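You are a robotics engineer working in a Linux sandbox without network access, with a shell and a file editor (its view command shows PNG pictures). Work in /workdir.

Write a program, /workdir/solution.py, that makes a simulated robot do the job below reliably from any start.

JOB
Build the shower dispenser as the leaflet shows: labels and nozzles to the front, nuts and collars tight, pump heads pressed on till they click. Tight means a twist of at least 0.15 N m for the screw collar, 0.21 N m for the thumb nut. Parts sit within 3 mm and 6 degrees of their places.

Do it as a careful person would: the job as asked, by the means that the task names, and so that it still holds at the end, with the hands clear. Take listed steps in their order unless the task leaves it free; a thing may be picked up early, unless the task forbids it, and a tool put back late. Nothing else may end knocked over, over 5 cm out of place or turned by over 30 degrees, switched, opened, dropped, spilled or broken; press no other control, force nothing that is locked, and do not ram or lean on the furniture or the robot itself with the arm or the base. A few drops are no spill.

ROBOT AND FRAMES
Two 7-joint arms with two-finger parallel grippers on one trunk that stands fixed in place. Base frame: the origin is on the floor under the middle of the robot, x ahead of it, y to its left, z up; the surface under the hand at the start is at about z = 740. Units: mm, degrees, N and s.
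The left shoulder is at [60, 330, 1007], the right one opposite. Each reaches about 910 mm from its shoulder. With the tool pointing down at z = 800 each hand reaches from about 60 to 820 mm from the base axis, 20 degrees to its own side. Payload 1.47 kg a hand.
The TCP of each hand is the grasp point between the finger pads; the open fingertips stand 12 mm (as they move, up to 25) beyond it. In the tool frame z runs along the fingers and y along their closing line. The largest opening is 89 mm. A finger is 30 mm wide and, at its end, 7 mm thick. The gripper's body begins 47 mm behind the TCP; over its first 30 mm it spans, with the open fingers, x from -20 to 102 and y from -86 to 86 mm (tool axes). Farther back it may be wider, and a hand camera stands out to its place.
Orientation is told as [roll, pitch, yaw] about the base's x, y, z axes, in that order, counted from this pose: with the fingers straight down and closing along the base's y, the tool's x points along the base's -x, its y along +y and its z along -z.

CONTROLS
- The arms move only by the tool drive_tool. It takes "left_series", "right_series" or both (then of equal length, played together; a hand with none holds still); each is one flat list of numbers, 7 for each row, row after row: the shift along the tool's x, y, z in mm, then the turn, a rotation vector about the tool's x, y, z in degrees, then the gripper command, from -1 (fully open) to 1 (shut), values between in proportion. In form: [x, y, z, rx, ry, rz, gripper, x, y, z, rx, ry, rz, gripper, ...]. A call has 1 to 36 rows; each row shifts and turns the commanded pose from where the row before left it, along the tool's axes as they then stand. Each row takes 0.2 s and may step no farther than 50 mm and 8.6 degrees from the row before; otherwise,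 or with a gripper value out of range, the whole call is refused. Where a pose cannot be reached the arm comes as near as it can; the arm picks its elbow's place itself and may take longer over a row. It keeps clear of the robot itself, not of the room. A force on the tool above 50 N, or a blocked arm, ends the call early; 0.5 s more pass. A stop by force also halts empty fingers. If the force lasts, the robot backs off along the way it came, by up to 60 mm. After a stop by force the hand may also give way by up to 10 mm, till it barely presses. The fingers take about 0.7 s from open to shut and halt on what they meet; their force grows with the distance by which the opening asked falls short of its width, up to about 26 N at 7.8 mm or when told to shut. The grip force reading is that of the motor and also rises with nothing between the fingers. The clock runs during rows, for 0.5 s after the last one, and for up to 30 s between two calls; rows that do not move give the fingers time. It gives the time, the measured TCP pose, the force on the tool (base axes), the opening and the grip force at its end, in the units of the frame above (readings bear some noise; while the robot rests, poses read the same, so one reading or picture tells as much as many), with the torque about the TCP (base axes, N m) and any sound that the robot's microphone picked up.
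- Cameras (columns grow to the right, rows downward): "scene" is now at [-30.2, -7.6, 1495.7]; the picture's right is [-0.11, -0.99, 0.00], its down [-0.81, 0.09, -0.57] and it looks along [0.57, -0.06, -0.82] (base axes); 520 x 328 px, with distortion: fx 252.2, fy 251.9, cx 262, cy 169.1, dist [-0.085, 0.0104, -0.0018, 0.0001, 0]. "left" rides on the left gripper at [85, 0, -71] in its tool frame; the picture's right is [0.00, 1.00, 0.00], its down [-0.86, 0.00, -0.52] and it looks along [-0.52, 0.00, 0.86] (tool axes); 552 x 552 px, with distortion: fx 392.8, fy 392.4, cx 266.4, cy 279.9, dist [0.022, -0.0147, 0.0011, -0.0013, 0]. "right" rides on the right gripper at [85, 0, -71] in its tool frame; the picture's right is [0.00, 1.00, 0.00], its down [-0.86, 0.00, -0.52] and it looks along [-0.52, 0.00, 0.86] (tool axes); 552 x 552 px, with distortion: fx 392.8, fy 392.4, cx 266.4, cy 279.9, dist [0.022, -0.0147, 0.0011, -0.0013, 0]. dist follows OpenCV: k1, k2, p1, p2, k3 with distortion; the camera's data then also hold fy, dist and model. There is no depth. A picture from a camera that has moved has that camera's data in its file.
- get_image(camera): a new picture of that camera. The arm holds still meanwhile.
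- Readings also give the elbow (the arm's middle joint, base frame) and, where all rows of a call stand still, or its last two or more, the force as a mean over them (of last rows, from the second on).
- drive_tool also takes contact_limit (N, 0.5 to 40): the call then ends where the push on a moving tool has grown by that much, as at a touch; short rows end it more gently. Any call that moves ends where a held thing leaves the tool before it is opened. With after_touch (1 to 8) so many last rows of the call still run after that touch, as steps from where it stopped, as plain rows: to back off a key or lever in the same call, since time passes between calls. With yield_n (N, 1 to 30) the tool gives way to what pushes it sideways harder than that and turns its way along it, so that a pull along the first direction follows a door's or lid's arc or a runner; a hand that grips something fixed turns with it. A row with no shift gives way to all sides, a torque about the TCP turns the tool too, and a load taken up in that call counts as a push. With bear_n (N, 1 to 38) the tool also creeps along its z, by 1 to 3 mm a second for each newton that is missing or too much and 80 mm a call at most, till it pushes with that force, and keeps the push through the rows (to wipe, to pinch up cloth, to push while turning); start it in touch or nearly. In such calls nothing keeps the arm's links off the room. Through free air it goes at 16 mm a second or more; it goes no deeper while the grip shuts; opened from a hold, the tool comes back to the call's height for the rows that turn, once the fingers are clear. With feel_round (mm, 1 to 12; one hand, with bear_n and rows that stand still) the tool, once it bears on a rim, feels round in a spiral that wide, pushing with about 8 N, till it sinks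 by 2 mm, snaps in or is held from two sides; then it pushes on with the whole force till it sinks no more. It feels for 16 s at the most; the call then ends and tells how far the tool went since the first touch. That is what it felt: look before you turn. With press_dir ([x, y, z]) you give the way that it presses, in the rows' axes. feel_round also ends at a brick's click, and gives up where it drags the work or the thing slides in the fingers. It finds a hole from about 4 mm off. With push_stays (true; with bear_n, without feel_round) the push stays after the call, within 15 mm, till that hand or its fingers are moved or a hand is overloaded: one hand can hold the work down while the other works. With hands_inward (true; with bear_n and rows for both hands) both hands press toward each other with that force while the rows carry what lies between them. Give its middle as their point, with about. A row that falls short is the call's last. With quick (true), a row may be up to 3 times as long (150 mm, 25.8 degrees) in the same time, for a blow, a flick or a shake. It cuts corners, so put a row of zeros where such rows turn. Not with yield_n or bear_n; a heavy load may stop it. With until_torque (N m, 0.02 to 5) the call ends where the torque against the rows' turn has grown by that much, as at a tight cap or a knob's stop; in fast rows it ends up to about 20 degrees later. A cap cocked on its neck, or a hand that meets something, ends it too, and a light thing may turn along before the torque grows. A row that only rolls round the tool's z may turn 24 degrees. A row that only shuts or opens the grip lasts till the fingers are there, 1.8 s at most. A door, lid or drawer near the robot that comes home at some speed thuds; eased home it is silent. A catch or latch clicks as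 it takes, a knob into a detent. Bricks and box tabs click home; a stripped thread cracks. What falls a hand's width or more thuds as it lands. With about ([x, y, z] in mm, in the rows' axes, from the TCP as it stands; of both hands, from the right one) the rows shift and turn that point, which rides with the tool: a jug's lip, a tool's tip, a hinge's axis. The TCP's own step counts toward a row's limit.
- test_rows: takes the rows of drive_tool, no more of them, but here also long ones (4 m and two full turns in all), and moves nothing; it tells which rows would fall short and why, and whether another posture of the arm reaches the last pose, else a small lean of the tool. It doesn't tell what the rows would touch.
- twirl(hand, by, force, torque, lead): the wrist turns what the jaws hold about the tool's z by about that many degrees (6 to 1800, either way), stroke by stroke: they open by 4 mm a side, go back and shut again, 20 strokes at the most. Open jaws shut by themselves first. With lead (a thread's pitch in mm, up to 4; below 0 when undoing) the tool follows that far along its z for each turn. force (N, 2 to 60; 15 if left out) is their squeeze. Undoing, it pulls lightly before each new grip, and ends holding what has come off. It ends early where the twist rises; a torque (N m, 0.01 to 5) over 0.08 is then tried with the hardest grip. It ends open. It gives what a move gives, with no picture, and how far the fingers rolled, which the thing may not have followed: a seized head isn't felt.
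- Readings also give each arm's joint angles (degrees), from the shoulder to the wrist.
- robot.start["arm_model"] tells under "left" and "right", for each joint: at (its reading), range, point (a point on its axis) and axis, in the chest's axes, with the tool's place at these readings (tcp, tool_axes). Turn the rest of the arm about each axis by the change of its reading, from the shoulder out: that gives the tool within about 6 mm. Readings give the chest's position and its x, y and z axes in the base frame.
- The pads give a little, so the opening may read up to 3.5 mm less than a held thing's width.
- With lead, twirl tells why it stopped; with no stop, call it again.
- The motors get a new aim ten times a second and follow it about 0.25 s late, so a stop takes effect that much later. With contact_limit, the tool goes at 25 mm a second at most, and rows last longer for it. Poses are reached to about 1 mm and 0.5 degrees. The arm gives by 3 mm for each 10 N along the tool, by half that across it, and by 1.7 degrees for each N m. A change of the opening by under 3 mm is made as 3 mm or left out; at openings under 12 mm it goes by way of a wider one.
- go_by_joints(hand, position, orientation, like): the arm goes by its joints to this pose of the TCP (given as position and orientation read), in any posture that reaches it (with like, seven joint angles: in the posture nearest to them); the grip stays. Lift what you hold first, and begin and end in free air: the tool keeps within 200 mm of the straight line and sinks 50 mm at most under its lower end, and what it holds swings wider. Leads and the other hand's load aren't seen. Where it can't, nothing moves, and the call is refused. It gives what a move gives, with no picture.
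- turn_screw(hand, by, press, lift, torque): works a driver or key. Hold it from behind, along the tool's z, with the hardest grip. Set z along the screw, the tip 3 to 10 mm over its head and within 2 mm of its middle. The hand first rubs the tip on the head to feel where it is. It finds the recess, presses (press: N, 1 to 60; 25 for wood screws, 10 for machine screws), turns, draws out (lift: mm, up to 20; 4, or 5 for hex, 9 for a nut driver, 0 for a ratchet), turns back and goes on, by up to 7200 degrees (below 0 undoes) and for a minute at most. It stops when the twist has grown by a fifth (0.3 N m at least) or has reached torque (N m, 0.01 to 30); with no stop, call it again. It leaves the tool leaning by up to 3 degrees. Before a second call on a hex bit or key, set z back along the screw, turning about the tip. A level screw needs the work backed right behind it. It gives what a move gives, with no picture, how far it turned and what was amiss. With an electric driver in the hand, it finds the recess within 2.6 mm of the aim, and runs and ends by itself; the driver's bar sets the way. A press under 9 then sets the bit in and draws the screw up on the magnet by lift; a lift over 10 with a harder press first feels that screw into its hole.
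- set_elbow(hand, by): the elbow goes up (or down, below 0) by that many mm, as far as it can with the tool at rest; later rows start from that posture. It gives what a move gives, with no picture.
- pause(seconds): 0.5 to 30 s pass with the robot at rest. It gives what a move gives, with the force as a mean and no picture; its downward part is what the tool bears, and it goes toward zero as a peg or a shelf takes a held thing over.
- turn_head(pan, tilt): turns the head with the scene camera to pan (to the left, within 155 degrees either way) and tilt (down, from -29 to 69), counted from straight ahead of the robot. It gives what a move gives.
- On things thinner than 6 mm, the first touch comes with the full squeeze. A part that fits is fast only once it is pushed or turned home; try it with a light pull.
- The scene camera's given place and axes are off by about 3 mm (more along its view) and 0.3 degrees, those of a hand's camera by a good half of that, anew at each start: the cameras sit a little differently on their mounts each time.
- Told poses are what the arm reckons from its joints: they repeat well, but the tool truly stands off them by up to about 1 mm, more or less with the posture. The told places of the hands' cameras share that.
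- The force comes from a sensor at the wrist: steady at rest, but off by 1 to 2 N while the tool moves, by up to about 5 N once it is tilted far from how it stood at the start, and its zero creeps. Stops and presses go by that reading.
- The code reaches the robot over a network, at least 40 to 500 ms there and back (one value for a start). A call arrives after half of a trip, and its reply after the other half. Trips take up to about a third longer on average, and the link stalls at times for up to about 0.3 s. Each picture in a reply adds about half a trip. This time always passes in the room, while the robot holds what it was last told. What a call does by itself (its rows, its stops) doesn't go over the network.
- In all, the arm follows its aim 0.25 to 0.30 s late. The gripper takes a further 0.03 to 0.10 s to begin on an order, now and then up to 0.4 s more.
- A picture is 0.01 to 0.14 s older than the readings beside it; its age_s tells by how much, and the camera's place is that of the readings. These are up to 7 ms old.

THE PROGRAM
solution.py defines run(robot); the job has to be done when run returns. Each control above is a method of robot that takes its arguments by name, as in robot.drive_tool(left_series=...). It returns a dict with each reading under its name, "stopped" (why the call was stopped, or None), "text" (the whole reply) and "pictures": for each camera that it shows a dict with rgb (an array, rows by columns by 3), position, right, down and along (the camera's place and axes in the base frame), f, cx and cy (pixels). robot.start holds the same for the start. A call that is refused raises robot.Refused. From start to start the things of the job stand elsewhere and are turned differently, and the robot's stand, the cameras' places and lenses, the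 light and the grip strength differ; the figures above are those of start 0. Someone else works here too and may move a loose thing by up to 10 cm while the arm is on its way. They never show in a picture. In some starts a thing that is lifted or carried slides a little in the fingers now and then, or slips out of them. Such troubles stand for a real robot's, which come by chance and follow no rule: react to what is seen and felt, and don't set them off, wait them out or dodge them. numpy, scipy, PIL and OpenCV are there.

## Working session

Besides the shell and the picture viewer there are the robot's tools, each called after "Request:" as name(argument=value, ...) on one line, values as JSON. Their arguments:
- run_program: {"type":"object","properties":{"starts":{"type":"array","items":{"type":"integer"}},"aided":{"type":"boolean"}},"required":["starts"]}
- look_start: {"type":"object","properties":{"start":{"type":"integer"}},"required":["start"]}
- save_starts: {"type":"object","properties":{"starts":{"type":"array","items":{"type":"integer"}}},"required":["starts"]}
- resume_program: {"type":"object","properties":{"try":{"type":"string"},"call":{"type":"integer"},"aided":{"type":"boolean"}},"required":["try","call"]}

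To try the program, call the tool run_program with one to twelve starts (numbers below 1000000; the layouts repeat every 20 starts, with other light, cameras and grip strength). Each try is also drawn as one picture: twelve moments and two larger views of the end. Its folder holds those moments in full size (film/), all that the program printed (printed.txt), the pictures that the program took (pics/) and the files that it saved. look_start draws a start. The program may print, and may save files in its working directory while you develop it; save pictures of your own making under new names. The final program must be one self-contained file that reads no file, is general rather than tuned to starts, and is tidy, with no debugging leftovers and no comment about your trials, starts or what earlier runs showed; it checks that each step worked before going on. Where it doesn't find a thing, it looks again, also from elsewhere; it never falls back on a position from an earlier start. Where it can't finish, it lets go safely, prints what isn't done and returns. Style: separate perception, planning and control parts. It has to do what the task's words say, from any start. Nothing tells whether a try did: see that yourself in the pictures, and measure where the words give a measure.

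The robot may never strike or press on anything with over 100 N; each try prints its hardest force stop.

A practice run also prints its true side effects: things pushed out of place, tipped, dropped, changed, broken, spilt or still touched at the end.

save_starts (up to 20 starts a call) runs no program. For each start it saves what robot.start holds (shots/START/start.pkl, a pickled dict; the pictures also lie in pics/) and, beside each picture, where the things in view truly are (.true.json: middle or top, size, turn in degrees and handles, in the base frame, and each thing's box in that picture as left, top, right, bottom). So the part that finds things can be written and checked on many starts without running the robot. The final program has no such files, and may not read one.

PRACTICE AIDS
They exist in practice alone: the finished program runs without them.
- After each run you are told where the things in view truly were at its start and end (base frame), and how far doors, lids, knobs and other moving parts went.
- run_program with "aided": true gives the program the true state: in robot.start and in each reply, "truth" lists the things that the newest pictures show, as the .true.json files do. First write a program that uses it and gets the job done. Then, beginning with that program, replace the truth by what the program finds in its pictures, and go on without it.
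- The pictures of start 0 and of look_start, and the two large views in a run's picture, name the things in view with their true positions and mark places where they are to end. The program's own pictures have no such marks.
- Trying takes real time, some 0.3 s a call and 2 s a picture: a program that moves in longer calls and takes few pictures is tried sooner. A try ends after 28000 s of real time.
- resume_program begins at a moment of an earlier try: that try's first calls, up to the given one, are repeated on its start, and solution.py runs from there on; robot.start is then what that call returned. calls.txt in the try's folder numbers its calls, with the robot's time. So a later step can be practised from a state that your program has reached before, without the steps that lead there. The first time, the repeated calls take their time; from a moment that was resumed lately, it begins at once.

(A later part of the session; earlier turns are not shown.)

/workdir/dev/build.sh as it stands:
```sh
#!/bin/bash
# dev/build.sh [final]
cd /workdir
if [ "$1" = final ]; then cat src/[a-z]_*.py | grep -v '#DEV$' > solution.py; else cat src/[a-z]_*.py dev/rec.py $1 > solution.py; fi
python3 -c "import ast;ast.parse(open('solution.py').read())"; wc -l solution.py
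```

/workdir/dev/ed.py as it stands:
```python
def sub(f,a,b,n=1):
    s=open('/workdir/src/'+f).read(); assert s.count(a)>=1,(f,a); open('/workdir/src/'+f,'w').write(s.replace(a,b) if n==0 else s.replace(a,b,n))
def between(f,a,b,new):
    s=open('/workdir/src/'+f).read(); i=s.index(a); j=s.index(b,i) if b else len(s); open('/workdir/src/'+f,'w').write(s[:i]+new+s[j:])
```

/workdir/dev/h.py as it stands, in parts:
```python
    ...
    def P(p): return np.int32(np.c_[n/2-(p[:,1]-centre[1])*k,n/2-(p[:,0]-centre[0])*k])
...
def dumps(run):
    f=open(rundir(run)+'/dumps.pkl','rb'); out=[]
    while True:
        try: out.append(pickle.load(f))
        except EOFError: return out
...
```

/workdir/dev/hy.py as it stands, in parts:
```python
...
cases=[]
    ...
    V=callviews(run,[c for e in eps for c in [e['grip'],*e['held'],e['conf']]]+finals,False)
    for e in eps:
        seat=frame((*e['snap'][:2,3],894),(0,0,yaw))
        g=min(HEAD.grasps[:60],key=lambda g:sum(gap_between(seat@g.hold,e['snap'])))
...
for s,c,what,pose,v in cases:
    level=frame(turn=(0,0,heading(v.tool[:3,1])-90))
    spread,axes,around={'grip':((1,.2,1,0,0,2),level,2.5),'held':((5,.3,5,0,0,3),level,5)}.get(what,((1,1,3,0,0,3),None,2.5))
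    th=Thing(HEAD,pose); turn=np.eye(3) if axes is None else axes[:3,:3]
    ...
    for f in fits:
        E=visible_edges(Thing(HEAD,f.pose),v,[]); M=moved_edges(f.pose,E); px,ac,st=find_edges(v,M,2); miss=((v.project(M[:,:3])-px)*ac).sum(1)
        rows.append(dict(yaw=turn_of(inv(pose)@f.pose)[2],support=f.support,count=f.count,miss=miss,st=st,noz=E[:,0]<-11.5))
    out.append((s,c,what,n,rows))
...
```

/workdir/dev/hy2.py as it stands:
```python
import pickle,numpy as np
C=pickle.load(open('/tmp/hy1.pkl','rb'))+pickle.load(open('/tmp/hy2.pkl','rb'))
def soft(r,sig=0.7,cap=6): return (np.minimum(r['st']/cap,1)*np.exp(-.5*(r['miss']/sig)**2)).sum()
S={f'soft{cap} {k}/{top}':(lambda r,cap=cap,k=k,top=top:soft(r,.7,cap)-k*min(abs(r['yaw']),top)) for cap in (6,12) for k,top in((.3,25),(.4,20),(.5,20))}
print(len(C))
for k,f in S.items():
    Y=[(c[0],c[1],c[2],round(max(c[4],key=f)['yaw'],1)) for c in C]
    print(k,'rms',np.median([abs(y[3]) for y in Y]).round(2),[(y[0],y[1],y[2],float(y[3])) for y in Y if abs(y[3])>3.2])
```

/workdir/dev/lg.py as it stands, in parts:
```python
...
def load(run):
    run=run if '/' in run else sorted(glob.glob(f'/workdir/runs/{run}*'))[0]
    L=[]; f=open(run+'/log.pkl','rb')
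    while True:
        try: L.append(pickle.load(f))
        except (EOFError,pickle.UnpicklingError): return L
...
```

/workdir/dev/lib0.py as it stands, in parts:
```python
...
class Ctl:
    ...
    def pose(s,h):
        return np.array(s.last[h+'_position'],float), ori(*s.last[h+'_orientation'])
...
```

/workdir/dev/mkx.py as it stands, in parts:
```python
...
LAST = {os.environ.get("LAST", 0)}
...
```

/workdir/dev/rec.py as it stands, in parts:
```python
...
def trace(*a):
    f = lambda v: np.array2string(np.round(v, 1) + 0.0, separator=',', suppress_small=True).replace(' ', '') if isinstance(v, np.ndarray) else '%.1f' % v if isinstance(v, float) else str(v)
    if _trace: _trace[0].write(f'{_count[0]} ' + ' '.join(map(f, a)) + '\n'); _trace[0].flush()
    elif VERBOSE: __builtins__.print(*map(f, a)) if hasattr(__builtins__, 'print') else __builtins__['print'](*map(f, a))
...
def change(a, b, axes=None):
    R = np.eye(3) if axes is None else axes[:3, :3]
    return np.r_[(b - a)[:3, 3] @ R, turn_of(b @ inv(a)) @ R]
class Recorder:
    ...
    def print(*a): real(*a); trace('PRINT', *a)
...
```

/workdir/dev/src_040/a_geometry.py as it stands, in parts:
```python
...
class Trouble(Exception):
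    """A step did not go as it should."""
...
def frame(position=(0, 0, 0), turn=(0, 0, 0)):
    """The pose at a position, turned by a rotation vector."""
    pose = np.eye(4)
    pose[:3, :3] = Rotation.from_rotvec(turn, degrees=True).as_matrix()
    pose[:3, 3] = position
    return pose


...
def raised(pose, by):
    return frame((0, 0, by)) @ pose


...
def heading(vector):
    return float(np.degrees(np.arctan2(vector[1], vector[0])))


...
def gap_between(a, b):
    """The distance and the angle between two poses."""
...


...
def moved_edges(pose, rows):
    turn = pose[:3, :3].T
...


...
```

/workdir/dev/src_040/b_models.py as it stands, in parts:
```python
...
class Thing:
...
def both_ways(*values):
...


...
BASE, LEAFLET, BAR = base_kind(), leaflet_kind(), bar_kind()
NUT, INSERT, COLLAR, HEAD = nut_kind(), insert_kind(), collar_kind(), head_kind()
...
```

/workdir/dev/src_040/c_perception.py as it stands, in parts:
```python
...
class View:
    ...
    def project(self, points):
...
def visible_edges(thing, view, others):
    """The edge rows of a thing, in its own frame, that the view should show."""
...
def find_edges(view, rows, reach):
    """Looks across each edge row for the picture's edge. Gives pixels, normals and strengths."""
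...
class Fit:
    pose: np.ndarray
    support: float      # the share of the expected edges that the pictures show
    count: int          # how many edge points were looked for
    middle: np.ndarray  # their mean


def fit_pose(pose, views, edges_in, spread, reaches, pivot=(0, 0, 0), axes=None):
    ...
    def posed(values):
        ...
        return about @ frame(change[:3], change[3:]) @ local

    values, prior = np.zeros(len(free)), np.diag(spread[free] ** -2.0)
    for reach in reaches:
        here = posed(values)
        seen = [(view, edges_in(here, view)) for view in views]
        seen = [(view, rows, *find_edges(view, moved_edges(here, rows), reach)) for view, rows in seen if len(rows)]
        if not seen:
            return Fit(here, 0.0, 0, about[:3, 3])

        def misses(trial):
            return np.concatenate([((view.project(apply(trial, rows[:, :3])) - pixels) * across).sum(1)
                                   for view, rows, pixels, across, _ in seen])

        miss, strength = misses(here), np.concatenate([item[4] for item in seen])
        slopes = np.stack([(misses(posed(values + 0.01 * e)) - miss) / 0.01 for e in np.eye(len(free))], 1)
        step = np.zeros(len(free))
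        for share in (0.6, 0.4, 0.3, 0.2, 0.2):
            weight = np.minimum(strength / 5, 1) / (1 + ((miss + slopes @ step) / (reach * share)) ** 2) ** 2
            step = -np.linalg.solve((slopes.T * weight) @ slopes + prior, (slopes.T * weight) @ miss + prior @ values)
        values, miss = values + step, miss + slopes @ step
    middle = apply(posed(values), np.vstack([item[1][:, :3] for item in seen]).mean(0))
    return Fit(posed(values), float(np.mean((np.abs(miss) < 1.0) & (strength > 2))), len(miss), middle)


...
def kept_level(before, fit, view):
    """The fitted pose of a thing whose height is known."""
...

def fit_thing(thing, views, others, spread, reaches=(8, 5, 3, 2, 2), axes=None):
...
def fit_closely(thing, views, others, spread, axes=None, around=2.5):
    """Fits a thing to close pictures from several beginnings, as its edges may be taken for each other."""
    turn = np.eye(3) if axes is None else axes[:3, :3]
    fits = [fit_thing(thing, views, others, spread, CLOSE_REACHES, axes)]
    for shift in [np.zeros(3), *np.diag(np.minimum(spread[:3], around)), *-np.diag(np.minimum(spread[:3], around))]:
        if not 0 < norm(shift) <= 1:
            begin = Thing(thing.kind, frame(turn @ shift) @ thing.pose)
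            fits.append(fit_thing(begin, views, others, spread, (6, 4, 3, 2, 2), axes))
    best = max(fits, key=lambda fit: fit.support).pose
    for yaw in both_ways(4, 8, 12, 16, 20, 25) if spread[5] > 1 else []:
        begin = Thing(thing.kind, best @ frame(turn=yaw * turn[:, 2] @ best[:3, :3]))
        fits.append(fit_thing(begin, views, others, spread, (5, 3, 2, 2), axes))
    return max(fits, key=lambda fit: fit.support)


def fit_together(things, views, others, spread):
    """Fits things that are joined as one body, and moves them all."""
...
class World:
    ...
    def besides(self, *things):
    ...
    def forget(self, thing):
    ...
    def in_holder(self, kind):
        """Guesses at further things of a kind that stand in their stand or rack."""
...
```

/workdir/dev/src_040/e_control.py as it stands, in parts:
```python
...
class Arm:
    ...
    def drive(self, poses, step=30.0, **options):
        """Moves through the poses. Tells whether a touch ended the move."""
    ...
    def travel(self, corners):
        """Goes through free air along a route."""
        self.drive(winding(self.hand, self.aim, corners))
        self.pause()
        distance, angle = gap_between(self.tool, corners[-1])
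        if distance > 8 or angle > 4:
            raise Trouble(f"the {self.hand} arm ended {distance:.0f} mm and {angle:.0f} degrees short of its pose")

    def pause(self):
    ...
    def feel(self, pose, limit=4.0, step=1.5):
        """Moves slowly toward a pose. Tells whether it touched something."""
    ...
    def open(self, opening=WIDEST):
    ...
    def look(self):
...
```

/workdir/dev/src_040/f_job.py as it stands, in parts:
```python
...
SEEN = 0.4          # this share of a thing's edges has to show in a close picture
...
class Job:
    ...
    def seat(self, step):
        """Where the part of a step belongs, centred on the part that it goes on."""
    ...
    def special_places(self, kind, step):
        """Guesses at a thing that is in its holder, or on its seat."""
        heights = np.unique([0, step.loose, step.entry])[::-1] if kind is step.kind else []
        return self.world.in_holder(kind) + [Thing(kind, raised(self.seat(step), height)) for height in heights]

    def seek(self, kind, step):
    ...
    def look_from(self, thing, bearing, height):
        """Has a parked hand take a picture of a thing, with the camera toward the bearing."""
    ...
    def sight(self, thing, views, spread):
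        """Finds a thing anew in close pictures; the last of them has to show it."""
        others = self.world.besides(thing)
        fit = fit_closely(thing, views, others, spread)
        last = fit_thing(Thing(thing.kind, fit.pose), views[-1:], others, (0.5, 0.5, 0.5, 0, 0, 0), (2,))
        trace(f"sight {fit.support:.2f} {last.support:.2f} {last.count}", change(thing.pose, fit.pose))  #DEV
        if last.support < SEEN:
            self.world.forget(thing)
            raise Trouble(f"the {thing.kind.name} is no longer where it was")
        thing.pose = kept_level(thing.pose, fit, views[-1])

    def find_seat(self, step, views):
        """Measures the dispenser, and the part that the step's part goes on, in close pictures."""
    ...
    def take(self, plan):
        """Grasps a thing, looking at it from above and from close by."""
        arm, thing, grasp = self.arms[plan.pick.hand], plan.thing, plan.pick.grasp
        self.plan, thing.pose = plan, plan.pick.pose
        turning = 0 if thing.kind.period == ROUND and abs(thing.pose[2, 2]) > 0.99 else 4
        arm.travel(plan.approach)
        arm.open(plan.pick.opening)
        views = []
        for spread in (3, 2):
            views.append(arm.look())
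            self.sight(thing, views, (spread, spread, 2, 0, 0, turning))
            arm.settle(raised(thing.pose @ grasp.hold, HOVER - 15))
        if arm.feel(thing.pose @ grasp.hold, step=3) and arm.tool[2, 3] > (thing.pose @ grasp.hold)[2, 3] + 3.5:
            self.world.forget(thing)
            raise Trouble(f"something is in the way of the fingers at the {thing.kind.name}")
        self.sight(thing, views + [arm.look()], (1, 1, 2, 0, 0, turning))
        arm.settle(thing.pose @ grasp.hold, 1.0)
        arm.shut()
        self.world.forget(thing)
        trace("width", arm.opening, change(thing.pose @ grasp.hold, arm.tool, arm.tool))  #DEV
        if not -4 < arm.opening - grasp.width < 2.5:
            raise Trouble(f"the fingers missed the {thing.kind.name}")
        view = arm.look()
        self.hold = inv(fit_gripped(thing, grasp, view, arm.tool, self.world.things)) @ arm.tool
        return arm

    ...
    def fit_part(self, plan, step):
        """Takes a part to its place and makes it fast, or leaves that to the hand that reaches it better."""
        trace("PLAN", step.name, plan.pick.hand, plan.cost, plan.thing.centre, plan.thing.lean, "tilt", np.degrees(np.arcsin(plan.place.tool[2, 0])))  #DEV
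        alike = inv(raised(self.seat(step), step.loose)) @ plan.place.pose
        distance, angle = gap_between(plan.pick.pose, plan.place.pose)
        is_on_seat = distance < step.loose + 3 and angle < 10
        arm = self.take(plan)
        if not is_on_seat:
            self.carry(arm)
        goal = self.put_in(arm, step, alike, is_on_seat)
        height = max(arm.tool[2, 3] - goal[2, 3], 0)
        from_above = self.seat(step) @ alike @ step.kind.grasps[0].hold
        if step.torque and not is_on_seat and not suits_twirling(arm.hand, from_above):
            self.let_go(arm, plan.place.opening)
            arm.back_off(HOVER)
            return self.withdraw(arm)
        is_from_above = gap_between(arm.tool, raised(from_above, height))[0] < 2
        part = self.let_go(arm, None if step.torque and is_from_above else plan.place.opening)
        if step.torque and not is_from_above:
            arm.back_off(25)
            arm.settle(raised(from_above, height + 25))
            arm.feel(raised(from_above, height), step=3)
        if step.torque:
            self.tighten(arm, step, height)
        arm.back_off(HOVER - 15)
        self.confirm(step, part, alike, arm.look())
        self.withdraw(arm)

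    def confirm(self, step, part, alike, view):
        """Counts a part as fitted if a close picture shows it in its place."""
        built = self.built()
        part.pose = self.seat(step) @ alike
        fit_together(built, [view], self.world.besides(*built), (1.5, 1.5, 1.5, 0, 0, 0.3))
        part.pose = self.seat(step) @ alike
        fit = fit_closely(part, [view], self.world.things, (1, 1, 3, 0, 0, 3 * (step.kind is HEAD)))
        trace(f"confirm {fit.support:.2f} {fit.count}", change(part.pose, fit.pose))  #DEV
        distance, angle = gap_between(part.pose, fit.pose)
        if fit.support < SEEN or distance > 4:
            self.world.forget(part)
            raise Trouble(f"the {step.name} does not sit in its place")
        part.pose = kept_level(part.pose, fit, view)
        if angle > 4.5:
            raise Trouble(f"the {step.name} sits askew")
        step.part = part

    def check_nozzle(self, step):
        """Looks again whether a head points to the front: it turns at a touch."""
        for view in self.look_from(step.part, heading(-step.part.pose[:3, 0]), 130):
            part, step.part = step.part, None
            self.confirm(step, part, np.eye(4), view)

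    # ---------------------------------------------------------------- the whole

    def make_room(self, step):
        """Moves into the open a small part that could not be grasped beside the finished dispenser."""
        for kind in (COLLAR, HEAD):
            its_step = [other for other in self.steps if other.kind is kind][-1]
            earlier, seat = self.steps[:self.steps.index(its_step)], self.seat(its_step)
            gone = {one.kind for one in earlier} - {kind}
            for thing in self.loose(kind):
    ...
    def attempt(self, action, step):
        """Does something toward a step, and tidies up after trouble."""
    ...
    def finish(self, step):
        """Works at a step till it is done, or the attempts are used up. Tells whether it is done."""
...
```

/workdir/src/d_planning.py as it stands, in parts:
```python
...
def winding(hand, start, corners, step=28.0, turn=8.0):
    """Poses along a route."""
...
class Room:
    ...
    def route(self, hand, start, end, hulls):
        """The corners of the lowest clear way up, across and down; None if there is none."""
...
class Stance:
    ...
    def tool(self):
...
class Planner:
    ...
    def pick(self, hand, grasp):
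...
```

```bash
cd /workdir; python3 - <<'E'
s=open('dev/hy.py').read()
a=s.index("    for e in eps:\n        seat="); b=s.index("out=[]")
s=s[:a]+"""    if len(finals)>=3 and len(P)==3:
        vs=[V[c] for c in finals[:3]]
        for k,p in P.items(): cases.append((s,k,'final',frame((*p[:2],894),(0,0,yaw)),vs))
"""+s[b:]
s=s.replace("    level=frame(turn=(0,0,heading(v.tool[:3,1])-90))\n","    level=None\n").replace("[v]","v")
s=s.replace("""        E=visible_edges(Thing(HEAD,f.pose),v,[]); M=moved_edges(f.pose,E); px,ac,st=find_edges(v,M,2); miss=((v.project(M[:,:3])-px)*ac).sum(1)
""","""        A=[]
        for w in v:
            E=visible_edges(Thing(HEAD,f.pose),w,[])
            if len(E): M=moved_edges(f.pose,E); px,ac,st=find_edges(w,M,2); A.append((((w.project(M[:,:3])-px)*ac).sum(1),st))
        miss,st=(np.concatenate(x) for x in zip(*A))
""").replace(",noz=E[:,0]<-11.5","")
open('dev/hy3.py','w').write(s)
E
export OMP_NUM_THREADS=1; cp /tmp/hy1.pkl /tmp/hy1a.pkl; cp /tmp/hy2.pkl /tmp/hy2a.pkl; time (python3 dev/hy3.py /tmp/hy1.pkl 55 56 57 58 59 60 & python3 dev/hy3.py /tmp/hy2.pkl 61 62 63 64 65 66; wait); python3 dev/hy2.py
python3 - <<'E'
import pickle,numpy as np
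C=pickle.load(open('/tmp/hy1.pkl','rb'))+pickle.load(open('/tmp/hy2.pkl','rb'))
for cap in (4,6,12,25):
  def soft(r,sig=0.7): return (np.minimum(r['st']/cap,1)*np.exp(-.5*(r['miss']/sig)**2)).sum()
  print(cap,sorted(round(max(soft(r) for r in c[4] if abs(r['yaw'])<5)-max(soft(r) for r in c[4] if abs(r['yaw'])>12)) for c in C))
E
```

```text
33
soft6 0.3/25 rms 0.6 [('55', 'blue', 'final', 3.3), ('59', 'blue', 'final', -106.4), ('61', 'blue', 'final', -124.5)]
soft6 0.4/20 rms 0.6 [('55', 'blue', 'final', 3.3), ('59', 'blue', 'final', -106.4), ('61', 'blue', 'final', -124.5)]
soft6 0.5/20 rms 0.6 [('55', 'blue', 'final', 3.3), ('59', 'blue', 'final', 3.8)]
soft12 0.3/25 rms 0.6 [('55', 'blue', 'final', 3.3), ('59', 'blue', 'final', 3.8)]
soft12 0.4/20 rms 0.6 [('55', 'blue', 'final', 3.3), ('59', 'blue', 'final', 3.8)]
soft12 0.5/20 rms 0.6 [('55', 'blue', 'final', 3.3), ('59', 'blue', 'final', 3.8)]
4 [-8, -7, -7, 2, 3, 4, 7, 8, 8, 10, 10, 11, 12, 12, 13, 14, 15, 16, 18, 19, 19, 20, 20, 22, 23, 24, 25, 27, 27, 29, 30, 30, 32]
6 [-7, -7, -6, 0, 5, 6, 6, 7, 8, 9, 10, 13, 13, 14, 15, 17, 17, 18, 19, 20, 20, 21, 21, 23, 23, 25, 27, 27, 27, 28, 29, 30, 34]
12 [-7, -6, -6, -4, 4, 4, 5, 7, 7, 7, 7, 9, 12, 13, 14, 15, 16, 16, 16, 18, 18, 19, 21, 21, 22, 22, 23, 24, 24, 25, 25, 26, 30]
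25 [-6, -4, -4, -2, -2, 1, 2, 4, 4, 6, 8, 8, 9, 9, 9, 10, 10, 10, 10, 10, 11, 12, 12, 12, 12, 13, 14, 15, 15, 16, 17, 19, 20]
real	0m33.723s
user	1m0.892s
sys	0m0.742s
```

```bash
cd /workdir; cat > /tmp/e1.py <<'E'
exec(open('/workdir/dev/ed.py').read())
sub('c_perception.py','''    middle: np.ndarray  # their mean
''','''    middle: np.ndarray  # their mean
    evidence: float     # how many of them were found, counting faint ones less
''')
sub('c_perception.py','return Fit(here, 0.0, 0, about[:3, 3])','return Fit(here, 0.0, 0, about[:3, 3], 0.0)')
sub('c_perception.py','''    return Fit(posed(values), float(np.mean((np.abs(miss) < 1.0) & (strength > 2))), len(miss), middle)
''','''    evidence = np.minimum(strength / 12, 1) @ np.exp(-miss ** 2)
    return Fit(posed(values), float(np.mean((np.abs(miss) < 1.0) & (strength > 2))), len(miss), middle, evidence)
''')
sub('c_perception.py','''    for yaw in both_ways(4, 8, 12, 16, 20, 25) if spread[5] > 1 else []:
        begin = Thing(thing.kind, best @ frame(turn=yaw * turn[:, 2] @ best[:3, :3]))
        fits.append(fit_thing(begin, views, others, spread, (5, 3, 2, 2), axes))
    return max(fits, key=lambda fit: fit.support)
''','''    may_spin = thing.kind is HEAD and thing.lean < 10 and axes is None
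    for yaw in [*both_ways(4, 8, 12, 16, 20, 25), *range(32, 330 * may_spin, 7)] if spread[5] > 1 else []:
        begin = Thing(thing.kind, best @ frame(turn=yaw * turn[:, 2] @ best[:3, :3]))
        fits.append(fit_thing(begin, views, others, spread, (5, 3, 2, 2), axes))
    if thing.kind is HEAD and spread[5] > 1:    # only its nozzle tells how it is turned, and that has to be seen
        return max(fits, key=lambda fit: fit.evidence - 0.45 * min(gap_between(thing.pose, fit.pose)[1], 22))
    return max(fits, key=lambda fit: fit.support)
''')
sub('f_job.py','''        return self.world.in_holder(kind) + [Thing(kind, raised(self.seat(step), height)) for height in heights]
''','''        turns = [frame(turn=(0, 0, yaw)) for yaw in (range(330, -1, -30) if kind is HEAD else [0])]
        seated = [Thing(kind, raised(self.seat(step), height) @ turn) for height in heights for turn in turns]
        return self.world.in_holder(kind) + seated
''')
sub('f_job.py','''        thing.pose = kept_level(thing.pose, fit, views[-1])

    def find_seat''','''        turn, thing.pose = gap_between(thing.pose, fit.pose)[1], kept_level(thing.pose, fit, views[-1])
        if turn > 30:
            raise Trouble(f"the {thing.kind.name} is turned otherwise than it seemed")

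    def find_seat''')
sub('f_job.py','''        arm.travel(plan.approach)
        arm.open(plan.pick.opening)
''','''        arm.open(plan.pick.opening)
        arm.travel(plan.approach)
''')
sub('f_job.py','''        is_from_above = gap_between(arm.tool, raised(from_above, height))[0] < 2
''','''        is_from_above = max(gap_between(arm.tool, raised(from_above, height))) < 2.5
''')
E
python3 /tmp/e1.py; grep -n "def gap_between" -A5 src/a_geometry.py; grep -n "^def grasps" -A22 src/b_models.py; sed -n '/^def nut_kind/,/^def head_kind/p' src/b_models.py
```

```text
78:def gap_between(a, b):
79-    """The distance and the angle between two poses."""
80-    return norm(a[:3, 3] - b[:3, 3]), norm(turn_of(inv(a) @ b))
81-
82-
83-def line(start, end, outward, polarity=0, step=2.0):
150:def grasps(width, contact, depths, yaws=(0,), tilts=TILTS, shifts=(0, -5, 5, -9, 9), cost=0.0, firm=True):
151-    """Grasps with the pads on a point: tilted about it, shifted along their width, reaching a depth past it."""
152-    found = []
153-    for depth, yaw, tilt, shift in itertools.product(depths, yaws, tilts, shifts):
154-        hold = tool_frame(contact, 0, tilt, yaw) @ frame((shift, 0, depth - tip_reach(width)))
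155-        total = cost + min(abs(tilt), 55) / 8 + abs(shift) / 3 + (max(depths) - depth) / 1.5
156-        found.append(Grasp(hold, width, total, firm))
157-    return found
158-
159-
160-def base_kind():
161-    solids = [block((-66.3, 42), (-144, 144), (0, 22), "dark", 5, step=5),
162-              block((37.5, 41), (-133.5, 133.5), (22, 68), "other", step=5)]
163-    edges = []
164-    for y in POSTS:
165-        solids += [cylinder(7, 22, 106.5, "other", at=frame((0, y, 0)), step=3),
166-                   cylinder(3, 106.5, 126, "other", at=frame((0, y, 0)))]
167-        edges.append(ring(3.9, (-49.5, np.sign(y) * 129, 22.8), -1, 12))
168-    for y in COLOURS.values():
169-        edges += [line((-50.5, y - 20, 22), (-50.5, y + 20, 22), (-1, 0, 0), 1, 3),
170-                  line((-45.5, y - 20, 21.3), (-45.5, y + 20, 21.3), (1, 0, 0), 1, 3)]
171-        for side in (-1, 1):
172-            edges += [line((-49.5, y + side * 21.75, 22), (-46.5, y + side * 21.75, 22), (0, side, 0), 1, 1),
def nut_kind():
    solids = [cylinder(13.8, 4, 14, "brass", (0.3, 0.3)), cylinder(7, 0, 4, "brass", creases=(0,))]
    rests = [Rest((10,), 0, slack=25), Rest((14,), 180, (0, 90), 8), Rest((6,), 0, (0, 180), 5)]
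    marks = [(ring(3.3, (0, 0, 14), 1, 12), UP), (ring(3.3, (0, 0, 0), 1, 12), DOWN)]
    holds = grasps(27.4, (0, 0, 9), (4.5, 3)) + grasps(27.4, (0, 0, 8), (6, 4, 2), **FALLEN)
    return Kind("thumb nut", solids, rests, marks, holds, ROUND)


def insert_kind():
    solids = [cylinder(11.5, 93.5, 95, "pale"), cylinder(7, 95, 108.5, "pale", (0, 1.2)),
              cylinder(4, 108.5, 128, "pale", (0, 0.7), creases=(2,)), cylinder(6, 62, 93.5, "pale"),
              cylinder(2.5, 0, 62, "pale")]
    holds = grasps(8, (0, 0, 120), (8.5, 6, 4)) + grasps(12, (0, 0, 75), (5,), tilts=both_ways(70, 90, 110), firm=False)
    return Kind("pump insert", solids, [Rest((6, 12), 360, (0, 84.5), 6)], [], holds, ROUND)


def collar_kind():
    rests = [Rest((12,), 0, slack=25), Rest((16,), 180, (0, 90), 12), Rest((12,), 0, (0, 180), 5)]
    marks = [(ring(7.6, (0, 0, 16)), UP), (ring(12.7, (0, 0, 0)), DOWN)]
    holds = grasps(32.5, (0, 0, 9), (5,)) + grasps(32.5, (0, 0, 7), (6, 4), **FALLEN)
    return Kind("screw collar", [cylinder(16.3, 0, 16, "dark", (0.3, 0.7))], rests, marks, holds, ROUND)


def head_kind():
```

```bash
cd /workdir; cat > /tmp/e2.py <<'E'
exec(open('/workdir/dev/ed.py').read())
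sub('e_control.py','''        """Goes through free air along a route."""
        self.drive(winding(self.hand, self.aim, corners))
        self.pause()
''','''        """Goes through free air along a route, slowly where it comes down among the things at its end."""
        comes_down = len(corners) > 1 and corners[-2][2, 3] > corners[-1][2, 3] + 5
        self.drive(winding(self.hand, self.aim, corners[:-1] if comes_down else corners))
        if comes_down and self.feel(corners[-1], 10, 5):
            raise Trouble(f"the {self.hand} hand met something on its way down")
        self.pause()
''')
between('f_job.py','    def confirm(self','    # ---------------------------------------------------------------- the whole','''    def confirm(self, step, part, alike, views):
        """Counts a part as fitted if close pictures show it in its place."""
        built = self.built()
        part.pose = self.seat(step) @ alike
        fit_together(built, views, self.world.besides(*built), (1.5, 1.5, 1.5, 0, 0, 0.3))
        part.pose = self.seat(step) @ alike
        fit = fit_closely(part, views, self.world.things, (1, 1, 3, 0, 0, 3 * (step.kind is HEAD)))
        trace(f"confirm {fit.support:.2f} {fit.count}", change(part.pose, fit.pose))  #DEV
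        distance, angle = gap_between(part.pose, fit.pose)
        if fit.support < SEEN or distance > 4:
            self.world.forget(part)
            raise Trouble(f"the {step.name} does not sit in its place")
        part.pose = kept_level(part.pose, fit, views[-1])
        if angle > 4.5:
            raise Trouble(f"the {step.name} sits askew")
        step.part = part

    def check_nozzle(self, step):
        """Looks again, from two sides, whether a head points to the front: it turns at a touch."""
        front = heading(-step.part.pose[:3, 0])
        views = [view for turn in (-35, 35) for view in self.look_from(step.part, front + turn, 130)]
        if views:
            part, step.part = step.part, None
            self.confirm(step, part, np.eye(4), views)

''')
sub('f_job.py','self.confirm(step, part, alike, arm.look())','self.confirm(step, part, alike, [arm.look()])')
E
cat dev/ed.py; python3 /tmp/e2.py; sed -n '/def confirm/,/def make_room/p' src/f_job.py | tail -22; cat dev/mkx.py; grep -n "confirm\|PLAN.*tag" runs/040_start59/trace.txt | tail -8
```

```text
def sub(f,a,b,n=1):
    s=open('/workdir/src/'+f).read(); assert s.count(a)>=1,(f,a); open('/workdir/src/'+f,'w').write(s.replace(a,b) if n==0 else s.replace(a,b,n))
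def between(f,a,b,new):
    s=open('/workdir/src/'+f).read(); i=s.index(a); j=s.index(b,i) if b else len(s); open('/workdir/src/'+f,'w').write(s[:i]+new+s[j:])
        fit = fit_closely(part, views, self.world.things, (1, 1, 3, 0, 0, 3 * (step.kind is HEAD)))
        trace(f"confirm {fit.support:.2f} {fit.count}", change(part.pose, fit.pose))  #DEV
        distance, angle = gap_between(part.pose, fit.pose)
        if fit.support < SEEN or distance > 4:
            self.world.forget(part)
            raise Trouble(f"the {step.name} does not sit in its place")
        part.pose = kept_level(part.pose, fit, views[-1])
        if angle > 4.5:
            raise Trouble(f"the {step.name} sits askew")
        step.part = part

    def check_nozzle(self, step):
        """Looks again, from two sides, whether a head points to the front: it turns at a touch."""
        front = heading(-step.part.pose[:3, 0])
        views = [view for turn in (-35, 35) for view in self.look_from(step.part, front + turn, 130)]
        if views:
            part, step.part = step.part, None
            self.confirm(step, part, np.eye(4), views)

    # ---------------------------------------------------------------- the whole

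    def make_room(self, step):
"""python3 dev/mkx.py X Y DONE [extra file]: build that starts with DONE steps already built"""
import sys,os
x,y,n=sys.argv[1:4]
open('/workdir/dev/x3.py','w').write(f'''
ATTEMPTS = 7
def _run(robot):
    job = Job(robot)
    def take_stock(self, views, scene):
        base = Thing(BASE, frame(({x}, {y}, TABLE))); self.things = [base]
        for step in job.steps[:{n}]:
            step.part = Thing(step.kind, base.pose @ frame(step.seat), True); self.things.append(step.part)
        fit_together(self.things, views, [], (5, 5, 1, 0, 0, 1)); fit_together(self.things, views, [], (5, 5, 1, 0, 0, 1))
        for kind, count in STOCK.items():
            if kind is not BAR and kind is not BASE: self.search(kind, count, views + [scene] * (kind is LEAFLET))
        job.views[:] = views
        job.follow_changes(job.steps[{n}])
    World.take_stock = take_stock
    for arm in job.arms.values():
        arm.park([raised(arm.aim, CEILING - arm.aim[2, 3]), parked(arm.hand)])
    job.survey(job.steps[{n}])
    all(job.finish(step) for step in job.steps[:LAST or 99])
    print("undone", [step.name for step in job.steps if not step.part])
LAST = {os.environ.get("LAST", 0)}
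'''+(open(sys.argv[4]).read() if len(sys.argv)>4 else ''))
os.system('/workdir/dev/build.sh dev/x3.py')
265:872 confirm 0.98 107 [-0.2,0.7,0.,0.,0.,0.]
266:876 PLAN green tag left 11.5 [275.8,249.9,765.] 0.0 tilt -32.0
278:920 confirm 0.98 107 [0.,1.,0.,0.,0.,0.]
279:924 PLAN blue tag left 5.0 [272.4,195.,765.] 0.0 tilt -32.0
291:970 confirm 0.93 107 [0.,0.3,-0.1,0.,0.,0.]
292:981 confirm 0.86 102 [0.5,0.,0.1,0.,0.,-1.2]
293:989 confirm 0.83 99 [0.3,0.,-0.2,0.,0.,0.9]
294:997 confirm 0.68 120 [0.,0.,0.5,0.,0.,1.2]
```

```bash
cd /workdir; python3 - <<'E'
s=open('dev/mkx.py').read()
s=s.replace('''    print("undone"''','''    for step in (step for step in job.steps if step.kind is HEAD and step.part and not LAST):
        job.attempt(job.check_nozzle, step)
        job.finish(step)
    print("undone"''')
open('dev/mkx.py','w').write(s)
E
OMP_NUM_THREADS=1 python3 - <<'E'
exec(open('/workdir/dev/h.py').read())
d=[d for d in dumps('040_start55') if d['call']==756][0]
print([t[1][:3,3] for t in d['things'] if t[0]==BASE.name])
E
sed -n '755,760p' runs/040_start55/calls.txt | cut -c1-150
```

```text
[array([521.78, -50.03, 740.  ])]
755 1713.2 s drive_tool
756 1714.7 s go_by_joints
757 1716.6 s test_rows
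758 1717.3 s test_rows
759 1718.0 s test_rows
760 1718.7 s test_rows
```

```bash
cd /workdir; python3 dev/mkx.py 521.8 -50 11; python3 -c "import ast;ast.parse(open('solution.py').read())"; python3 -m pyflakes solution.py 2>&1 | head
```

```text
2273 solution.py
python3.13: No module named pyflakes
```

Request:
resume_program(try="040_start55", call=756)

```text
start 55: the program ran to its end; ended at 3837 s after 1145 calls; force stops 0; side effects: none; picture: runs/041_start55/film.png
truly, at the start (base frame, mm): shampoo refill bottle middle [413.0, 158.0, 801.0], turned -42.0 degrees; pump insert middle [558.0, -452.0, 815.0], turned -92.0 degrees; shampoo tag middle [368.0, 289.0, 765.0], turned -96.0 degrees; conditioner refill bottle middle [260.0, -85.0, 801.0], turned -64.0 degrees; pump insert middle [613.0, -454.0, 815.0], turned -92.0 degrees; conditioner tag middle [379.0, 398.0, 765.0], turned -96.0 degrees; body wash refill bottle middle [558.0, 388.0, 801.0], turned 34.0 degrees; pump insert middle [668.0, -455.0, 815.0], turned -92.0 degrees; body wash tag middle [373.0, 343.0, 765.0], turned -96.0 degrees; locking bar middle [340.0, -10.0, 754.0], turned -90.0 degrees; screw collar middle [328.0, -194.0, 748.0], turned -5.0 degrees; pump head middle [508.0, -235.0, 749.0], turned -59.0 degrees; screw collar middle [313.0, -298.0, 748.0], turned -104.0 degrees; pump head middle [451.0, -345.0, 749.0], turned -125.0 degrees; screw collar middle [393.0, -345.0, 748.0], turned -88.0 degrees; pump head middle [437.0, -288.0, 749.0], turned -93.0 degrees
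truly, at the end (base frame, mm): shampoo refill bottle middle [522.0, 18.0, 807.0], turned -91.0 degrees; pump insert middle [521.0, -118.0, 838.0], turned -104.0 degrees; shampoo tag middle [327.0, -1.0, 746.0], turned -90.0 degrees; conditioner refill bottle middle [522.0, -50.0, 807.0], turned -89.0 degrees; conditioner tag middle [379.0, 398.0, 765.0], turned -96.0 degrees; body wash refill bottle middle [522.0, -118.0, 807.0], turned -90.0 degrees; pump insert middle [523.0, -50.0, 838.0], turned -105.0 degrees; body wash tag middle [372.0, 343.0, 765.0], turned -96.0 degrees; locking bar middle [522.0, -50.0, 849.0], turned 90.0 degrees; screw collar middle [522.0, 18.0, 865.0], turned -18.0 degrees; pump head middle [510.0, -118.0, 903.0], turned -89.0 degrees; screw collar middle [522.0, -118.0, 865.0], turned 44.0 degrees; pump head middle [512.0, 18.0, 903.0], turned -90.0 degrees; screw collar middle [522.0, -50.0, 865.0], turned -73.0 degrees; pump head middle [511.0, -50.0, 903.0], turned -90.0 degrees; thumb nut middle [522.0, -172.0, 859.0], turned -148.0 degrees
Trouble: the left arm stopped in row 28 (left hand): the held thing left the tool; the commanded pose is now the measured one.
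Trouble: the orange tag does not go in.
Trouble: there is no way to take the orange tag to its place.
Trouble: there is no way to take the orange tag to its place.
undone ['orange tag', 'green tag', 'blue tag']
```

```bash
cd /workdir; grep -v " on \|built" runs/041_start55/trace.txt | cut -c1-250 | tail -135
```

```text
275 sight 0.91 0.76 55 [-0.2,0.,-0.2,0.,0.,0.2]
276 width 42.0 [1.,-0.3,-0.5,-0.1,0.,0.2]
278 gripped 1.00 [-0.1,0.1,-0.7] [-0.8,-0.1,0.,0.,0.,0.]
279 route [[378, 288, 850], [404, 18, 850], [424, 18, 850], [444, 18, 860], [464, 18, 860], [464, 18, 838]]
281 PRINT Trouble: the left arm stopped in row 28 (left hand): the held thing left the tool; the commanded pose is now the measured one.
340 still blue tag 22.4
340 seek orange tag 71.3 [431.6,4.2,741.8] 90.0
364 identify orange tag [(77, 89, 741), (77, 89, 741), (77, 89, 741), (77, 89, 741)] [(78, 90, 742), (78, 90, 742), (78, 90, 742)]
364 survey 22 []
364 label [np.float64(-0.0016998316433893823), np.float64(-0.026473010823403476), np.float64(0.9803930466593616), np.float64(-0.05221268869013862)]
365 RELAY orange tag left 21.2 [432.8,4.7,741.8] 90.0 [320.9,-14.1,741.9] 90.0
370 sight 1.00 1.00 113 [-0.7,0.,0.1,0.,0.,0.1]
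376 sight 1.00 1.00 92 [-0.2,0.,0.3,0.,0.,-0.1]
383 sight 0.99 0.98 92 [-0.2,0.,0.2,0.,0.,0.]
388 width 42.0 [0.5,-0.9,-0.4,-0.3,-0.3,0.1]
390 gripped 1.00 [0.3,-0.1,0.5] [0.8,-0.1,0.,0.,0.,0.]
391 route [[421, 5, 812], [403, 2, 812], [327, -8, 812], [327, -8, 793]]
397 held 1.00 0.99 72 [0.,-0.2,0.1,0.,0.,0.1] [0.1,-0.1,0.] [0.2,0.2,-0.2]
428 identify orange tag [(37, 89, 746), (37, 89, 746), (37, 89, 746), (36, 89, 746)] [(37, 89, 746), (37, 89, 746), (37, 89, 746)]
428 label [None, None, None, None]
436 label [np.float64(0.012013379565653515), np.float64(-0.08627811390831575), None, None]
444 label [np.float64(0.012013379565653515), np.float64(-0.08627811390831575), None, None]
452 label [np.float64(0.012013379565653515), np.float64(-0.08627811390831575), None, None]
460 label [np.float64(0.012013379565653515), np.float64(-0.08627811390831575), None, None]
461 RELAY orange tag left 14.2 [335.1,0.2,746.3] 90.0 [355.,0.,741.9] 90.0
466 sight 0.97 0.97 146 [-0.1,0.1,0.,0.,0.,0.]
472 sight 0.90 0.99 146 [0.,0.,0.2,0.,0.,-0.1]
479 sight 0.85 0.78 148 [-0.2,-0.1,0.4,0.,0.,0.2]
484 width 42.0 [0.3,0.2,-0.2,0.5,0.,-0.2]
486 gripped 0.82 [0.3,0.2,0.2] [0.6,0.,0.,0.,0.,0.]
487 route [[328, -6, 796], [328, -5, 796], [325, 0, 796], [325, 0, 793]]
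492 held 0.89 0.95 105 [-0.1,-0.1,0.3,0.,0.,-0.4] [0.,-0.1,0.3] [-0.1,0.6,0.6]
526 identify orange tag [(47, 90, 746), (47, 89, 746), (47, 89, 746), (46, 89, 746)] [(47, 90, 746), (47, 90, 746), (47, 90, 746)]
526 label [None, None, None, None]
534 label [np.float64(-0.26706215212302564), np.float64(-0.014884319911406152), np.float64(0.9776966361327424), np.float64(-0.0491760316767349)]
535 RELAY orange tag right 16.0 [335.2,0.,746.4] 90.0 [355.,0.,741.9] 90.0
540 sight 0.99 0.99 146 [-0.4,0.,-0.4,0.,0.,0.1]
546 sight 0.98 0.99 146 [-0.2,0.,0.,0.,0.,0.]
553 sight 0.92 0.87 146 [0.2,0.,0.4,0.,0.,-0.1]
558 width 42.0 [0.2,-0.4,-0.4,-0.2,-0.3,0.4]
560 gripped 0.89 [-0.1,0.,0.1] [0.1,0.,0.,0.,0.,0.]
561 route [[335, 0, 793], [335, 0, 793], [335, 0, 793], [335, 0, 790]]
566 held 0.88 0.90 110 [-0.2,0.1,-0.1,0.,0.,0.3] [0.,0.1,-0.2] [0.1,-0.5,-0.4]
600 identify orange tag [(48, 89, 741), (48, 89, 741), (36, 89, 749), (19, 89, 742)] [(72, 79, 745), (72, 79, 745), (66, 104, 746)]
600 label [None, None, None, None]
608 label [np.float64(-0.002870443629637176), np.float64(-0.026841168105419477), np.float64(0.8529677638981717), np.float64(-0.04816163367111326)]
609 PLAN orange tag left 21.4 [326.5,0.3,745.2] 100.1 tilt 67.0
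614 sight 0.97 0.97 146 [-0.2,-0.1,0.,0.,0.,-0.1]
620 sight 0.92 0.86 148 [-0.2,0.1,0.2,0.,0.,-0.1]
627 sight 0.86 0.78 171 [-0.5,0.1,0.5,0.,0.,0.]
629 width 42.0 [-0.2,0.3,-0.4,0.1,-0.2,0.2]
631 gripped 0.89 [0.3,0.1,0.8] [1.4,0.1,0.,0.,0.,0.]
638 route [[309, 0, 793], [328, 3, 793], [333, 3, 803], [356, 6, 803], [361, 7, 813], [380, 9, 813], [419, 14, 813], [423, 15, 823], [447, 18, 823], [447, 18, 820]]
648 held 0.87 0.88 134 [-1.3,-0.1,1.6,0.,0.,0.1] [-0.2,-0.1,-0.5] [0.,0.,-0.2]
654 held 0.89 0.88 133 [0.1,0.,-0.2,0.,0.,0.] [0.,0.,0.] [-0.1,-0.4,0.]
656 touch h=14.8 [-0.1,0.1] [-1.5,-1.1,-0.3] 
657 touch h=14.4 [0.2,0.] [-1.2,-1.,-0.5] 
660 held 0.76 0.91 127 [-1.7,-0.1,2.7,0.,0.,0.1] [-0.3,0.,0.1] [0.,-1.4,0.]
665 touch h=20.7 [1.4,0.3] [-1.,-0.6,-0.5] 
666 touch h=20.7 [1.4,0.3] [-1.,-0.7,-0.5] 
672 held 0.90 0.90 134 [0.,0.1,0.,0.,0.,0.] [0.,0.,0.] [0.,-0.1,0.]
677 touch h=20.5 [1.5,0.3] [-1.,-0.5,-0.5] 
678 touch h=20.5 [1.5,0.3] [-1.2,-0.6,-0.5] 
684 held 0.90 0.90 134 [0.,0.,-0.1,0.,0.,0.] [0.,0.,0.] [0.,-0.1,0.]
689 touch h=16.1 [3.4,0.] [-1.2,-0.6,-0.2] 
690 touch h=16.1 [3.4,0.] [-1.3,-0.5,-0.1] 
697 held 0.87 0.90 136 [0.2,0.1,-0.3,0.,0.,0.] [0.,0.,0.] [0.1,0.5,0.]
702 touch h=19.4 [2.7,0.3] [-1.2,-0.4,-0.5] 
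703 touch h=19.4 [2.7,0.3] [-1.2,-0.5,-0.6] 
709 held 0.91 0.91 132 [-0.1,0.,0.1,0.,0.,0.] [0.,0.,0.] [0.,-0.3,0.]
714 touch h=18.9 [3.1,0.3] [-1.2,-0.5,-0.7] 
715 touch h=18.9 [3.1,0.3] [-1.1,-0.6,-0.7] 
721 held 0.91 0.91 136 [0.,0.,-0.1,0.,0.,0.] [0.,0.,0.] [-0.1,0.,-0.1]
726 touch h=18.8 [3.2,0.3] [-1.1,-0.4,-0.9] 
727 touch h=18.8 [3.2,0.3] [-1.,-0.5,-0.8] 
733 held 0.90 0.90 136 [0.,0.,0.,0.,0.,0.] [0.,0.,0.] [0.,0.,0.]
738 touch h=18.8 [3.1,0.3] [-0.9,-0.4,-1.] 
739 touch h=18.8 [3.1,0.3] [-0.9,-0.5,-1.] 
745 held 0.90 0.90 136 [0.,0.,0.,0.,0.,0.] [0.,0.,0.] [0.,-0.1,0.]
750 touch h=18.9 [1.9,-1.6] [-0.8,-0.3,-1.] 
751 touch h=18.9 [1.9,-1.6] [-0.8,-0.4,-1.] 
757 held 0.90 0.90 135 [-0.2,0.,0.3,0.,0.,0.] [0.,0.,0.] [0.1,0.1,0.1]
762 touch h=19.5 [1.5,-1.7] [-0.9,-0.5,-1.] 
763 touch h=19.5 [1.5,-1.7] [-0.8,-0.4,-0.9] 
769 held 0.90 0.90 134 [0.,0.,0.,0.,0.,0.] [0.,0.,0.] [0.1,0.,0.1]
774 touch h=19.5 [1.5,-1.8] [-0.8,-0.6,-0.9] 
775 touch h=19.5 [1.5,-1.8] [-0.8,-0.7,-0.8] 
781 held 0.90 0.89 134 [0.,0.,0.,0.,0.,0.] [0.,0.,0.] [0.1,0.,0.1]
786 touch h=19.5 [4.4,0.6] [-0.9,-0.7,-1.1] 
787 touch h=19.4 [4.4,0.6] [-0.7,-0.7,-1.] 
793 held 0.91 0.91 136 [0.3,0.1,-0.4,0.,0.,0.] [0.,0.1,0.] [0.,-0.1,0.]
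797 touch h=16.2 [3.6,-1.2] [-1.,-1.1,-0.4] 
798 touch h=15.9 [3.8,-1.] [-1.9,-0.9,6.4] 
805 held 0.74 0.85 132 [-0.4,-0.1,0.6,0.,0.,0.] [-0.1,0.,0.] [-0.1,-1.2,0.]
810 touch h=16.4 [3.7,-1.] [-0.9,-1.,0.] 
811 touch h=16.1 [4.,-1.] [-1.5,-0.1,4.6] 
818 held 0.85 0.82 134 [-0.2,0.,0.2,0.,0.,-0.1] [0.,0.,0.] [-0.1,-0.4,-0.1]
823 touch h=16.4 [3.5,-1.3] [-0.9,-1.1,0.2] 
824 touch h=16.1 [3.6,-0.9] [-1.6,-1.,6.5] 
831 held 0.80 0.88 137 [0.5,0.1,-0.7,0.,0.,0.] [0.1,0.,0.] [0.,0.7,0.]
836 touch h=16.3 [3.6,-1.] [-0.9,-1.2,-0.2] 
837 touch h=15.9 [3.8,-0.9] [-1.5,-1.,5.1] 
844 held 0.86 0.92 136 [0.3,0.1,-0.4,0.,0.,0.] [0.,0.1,0.] [0.,0.7,0.1]
849 touch h=16.6 [3.8,-0.8] [-0.9,-0.8,-0.1] 
850 touch h=16.3 [4.,-0.5] [-1.5,-0.7,4.8] 
857 held 0.91 0.90 134 [-0.1,0.,0.1,0.,0.,0.] [0.,0.,0.] [0.1,0.,0.1]
862 touch h=16.8 [5.9,0.6] [-1.2,-0.5,-0.7] 
863 touch h=16.8 [5.9,0.6] [-1.2,-0.7,-0.8] 
870 held 0.92 0.92 134 [0.,0.,-0.1,0.,0.,0.] [0.,0.,0.] [0.1,0.,0.1]
875 touch h=18.1 [6.1,0.9] [-1.2,-0.6,-0.9] 
876 touch h=18.1 [6.1,0.9] [-1.2,-0.7,-0.9] 
882 held 0.91 0.90 134 [-0.1,0.,0.1,0.,0.,0.] [0.,0.,0.] [0.1,0.1,0.]
887 touch h=18.2 [5.9,0.7] [-1.2,-0.7,-1.] 
888 touch h=18.2 [5.9,0.7] [-1.2,-0.9,-0.9] 
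894 held 0.90 0.90 134 [0.,0.,0.,0.,0.,0.] [0.,0.,0.] [0.,0.,0.]
899 touch h=18.3 [5.6,0.8] [-1.1,-0.7,-0.9] 
900 touch h=18.3 [5.6,0.8] [-1.2,-0.7,-0.8] 
900 PRINT Trouble: the orange tag does not go in.
971 seek orange tag 13.9 [497.1,21.3,782.] 0.0
995 identify orange tag [(26, 0, 781), (26, 0, 781), (26, 0, 781), (26, 0, 781)] [(76, 22, 782), (76, 22, 782), (76, 22, 782)]
995 seek blue tag 41.2 [371.6,342.5,765.] 0.0
1019 identify blue tag [(44, 0, 764), (42, 0, 764), (17, 0, 772), (17, 0, 772)] [(69, 6, 765), (69, 6, 765), (69, 6, 765)]
1019 survey 22 []
1019 label [None, np.float64(-0.005105696035614615), np.float64(0.006813657455113309), np.float64(-0.0005873076673803546)]
1019 PRINT Trouble: there is no way to take the orange tag to its place.
1073 still blue tag 20.8
1073 seek orange tag 13.8 [497.3,22.,782.] 0.0
1097 identify orange tag [(22, 0, 781), (22, 0, 781), (22, 0, 781), (22, 0, 781)] [(74, 22, 782), (74, 22, 782), (74, 18, 782)]
1097 survey 22 []
1097 label [None, np.float64(-0.0027851595975367793), np.float64(0.011632748187133002), np.float64(-0.008202385549865632)]
1097 PRINT Trouble: there is no way to take the orange tag to its place.
1113 confirm 0.84 304 [0.3,0.6,-0.4,0.,0.,-0.1]
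1129 confirm 0.80 300 [1.5,-0.4,-0.2,0.,0.,0.6]
1145 confirm 0.84 302 [-0.1,0.2,-0.2,0.,0.,1.2]
1145 PRINT undone ['orange tag', 'green tag', 'blue tag']
```

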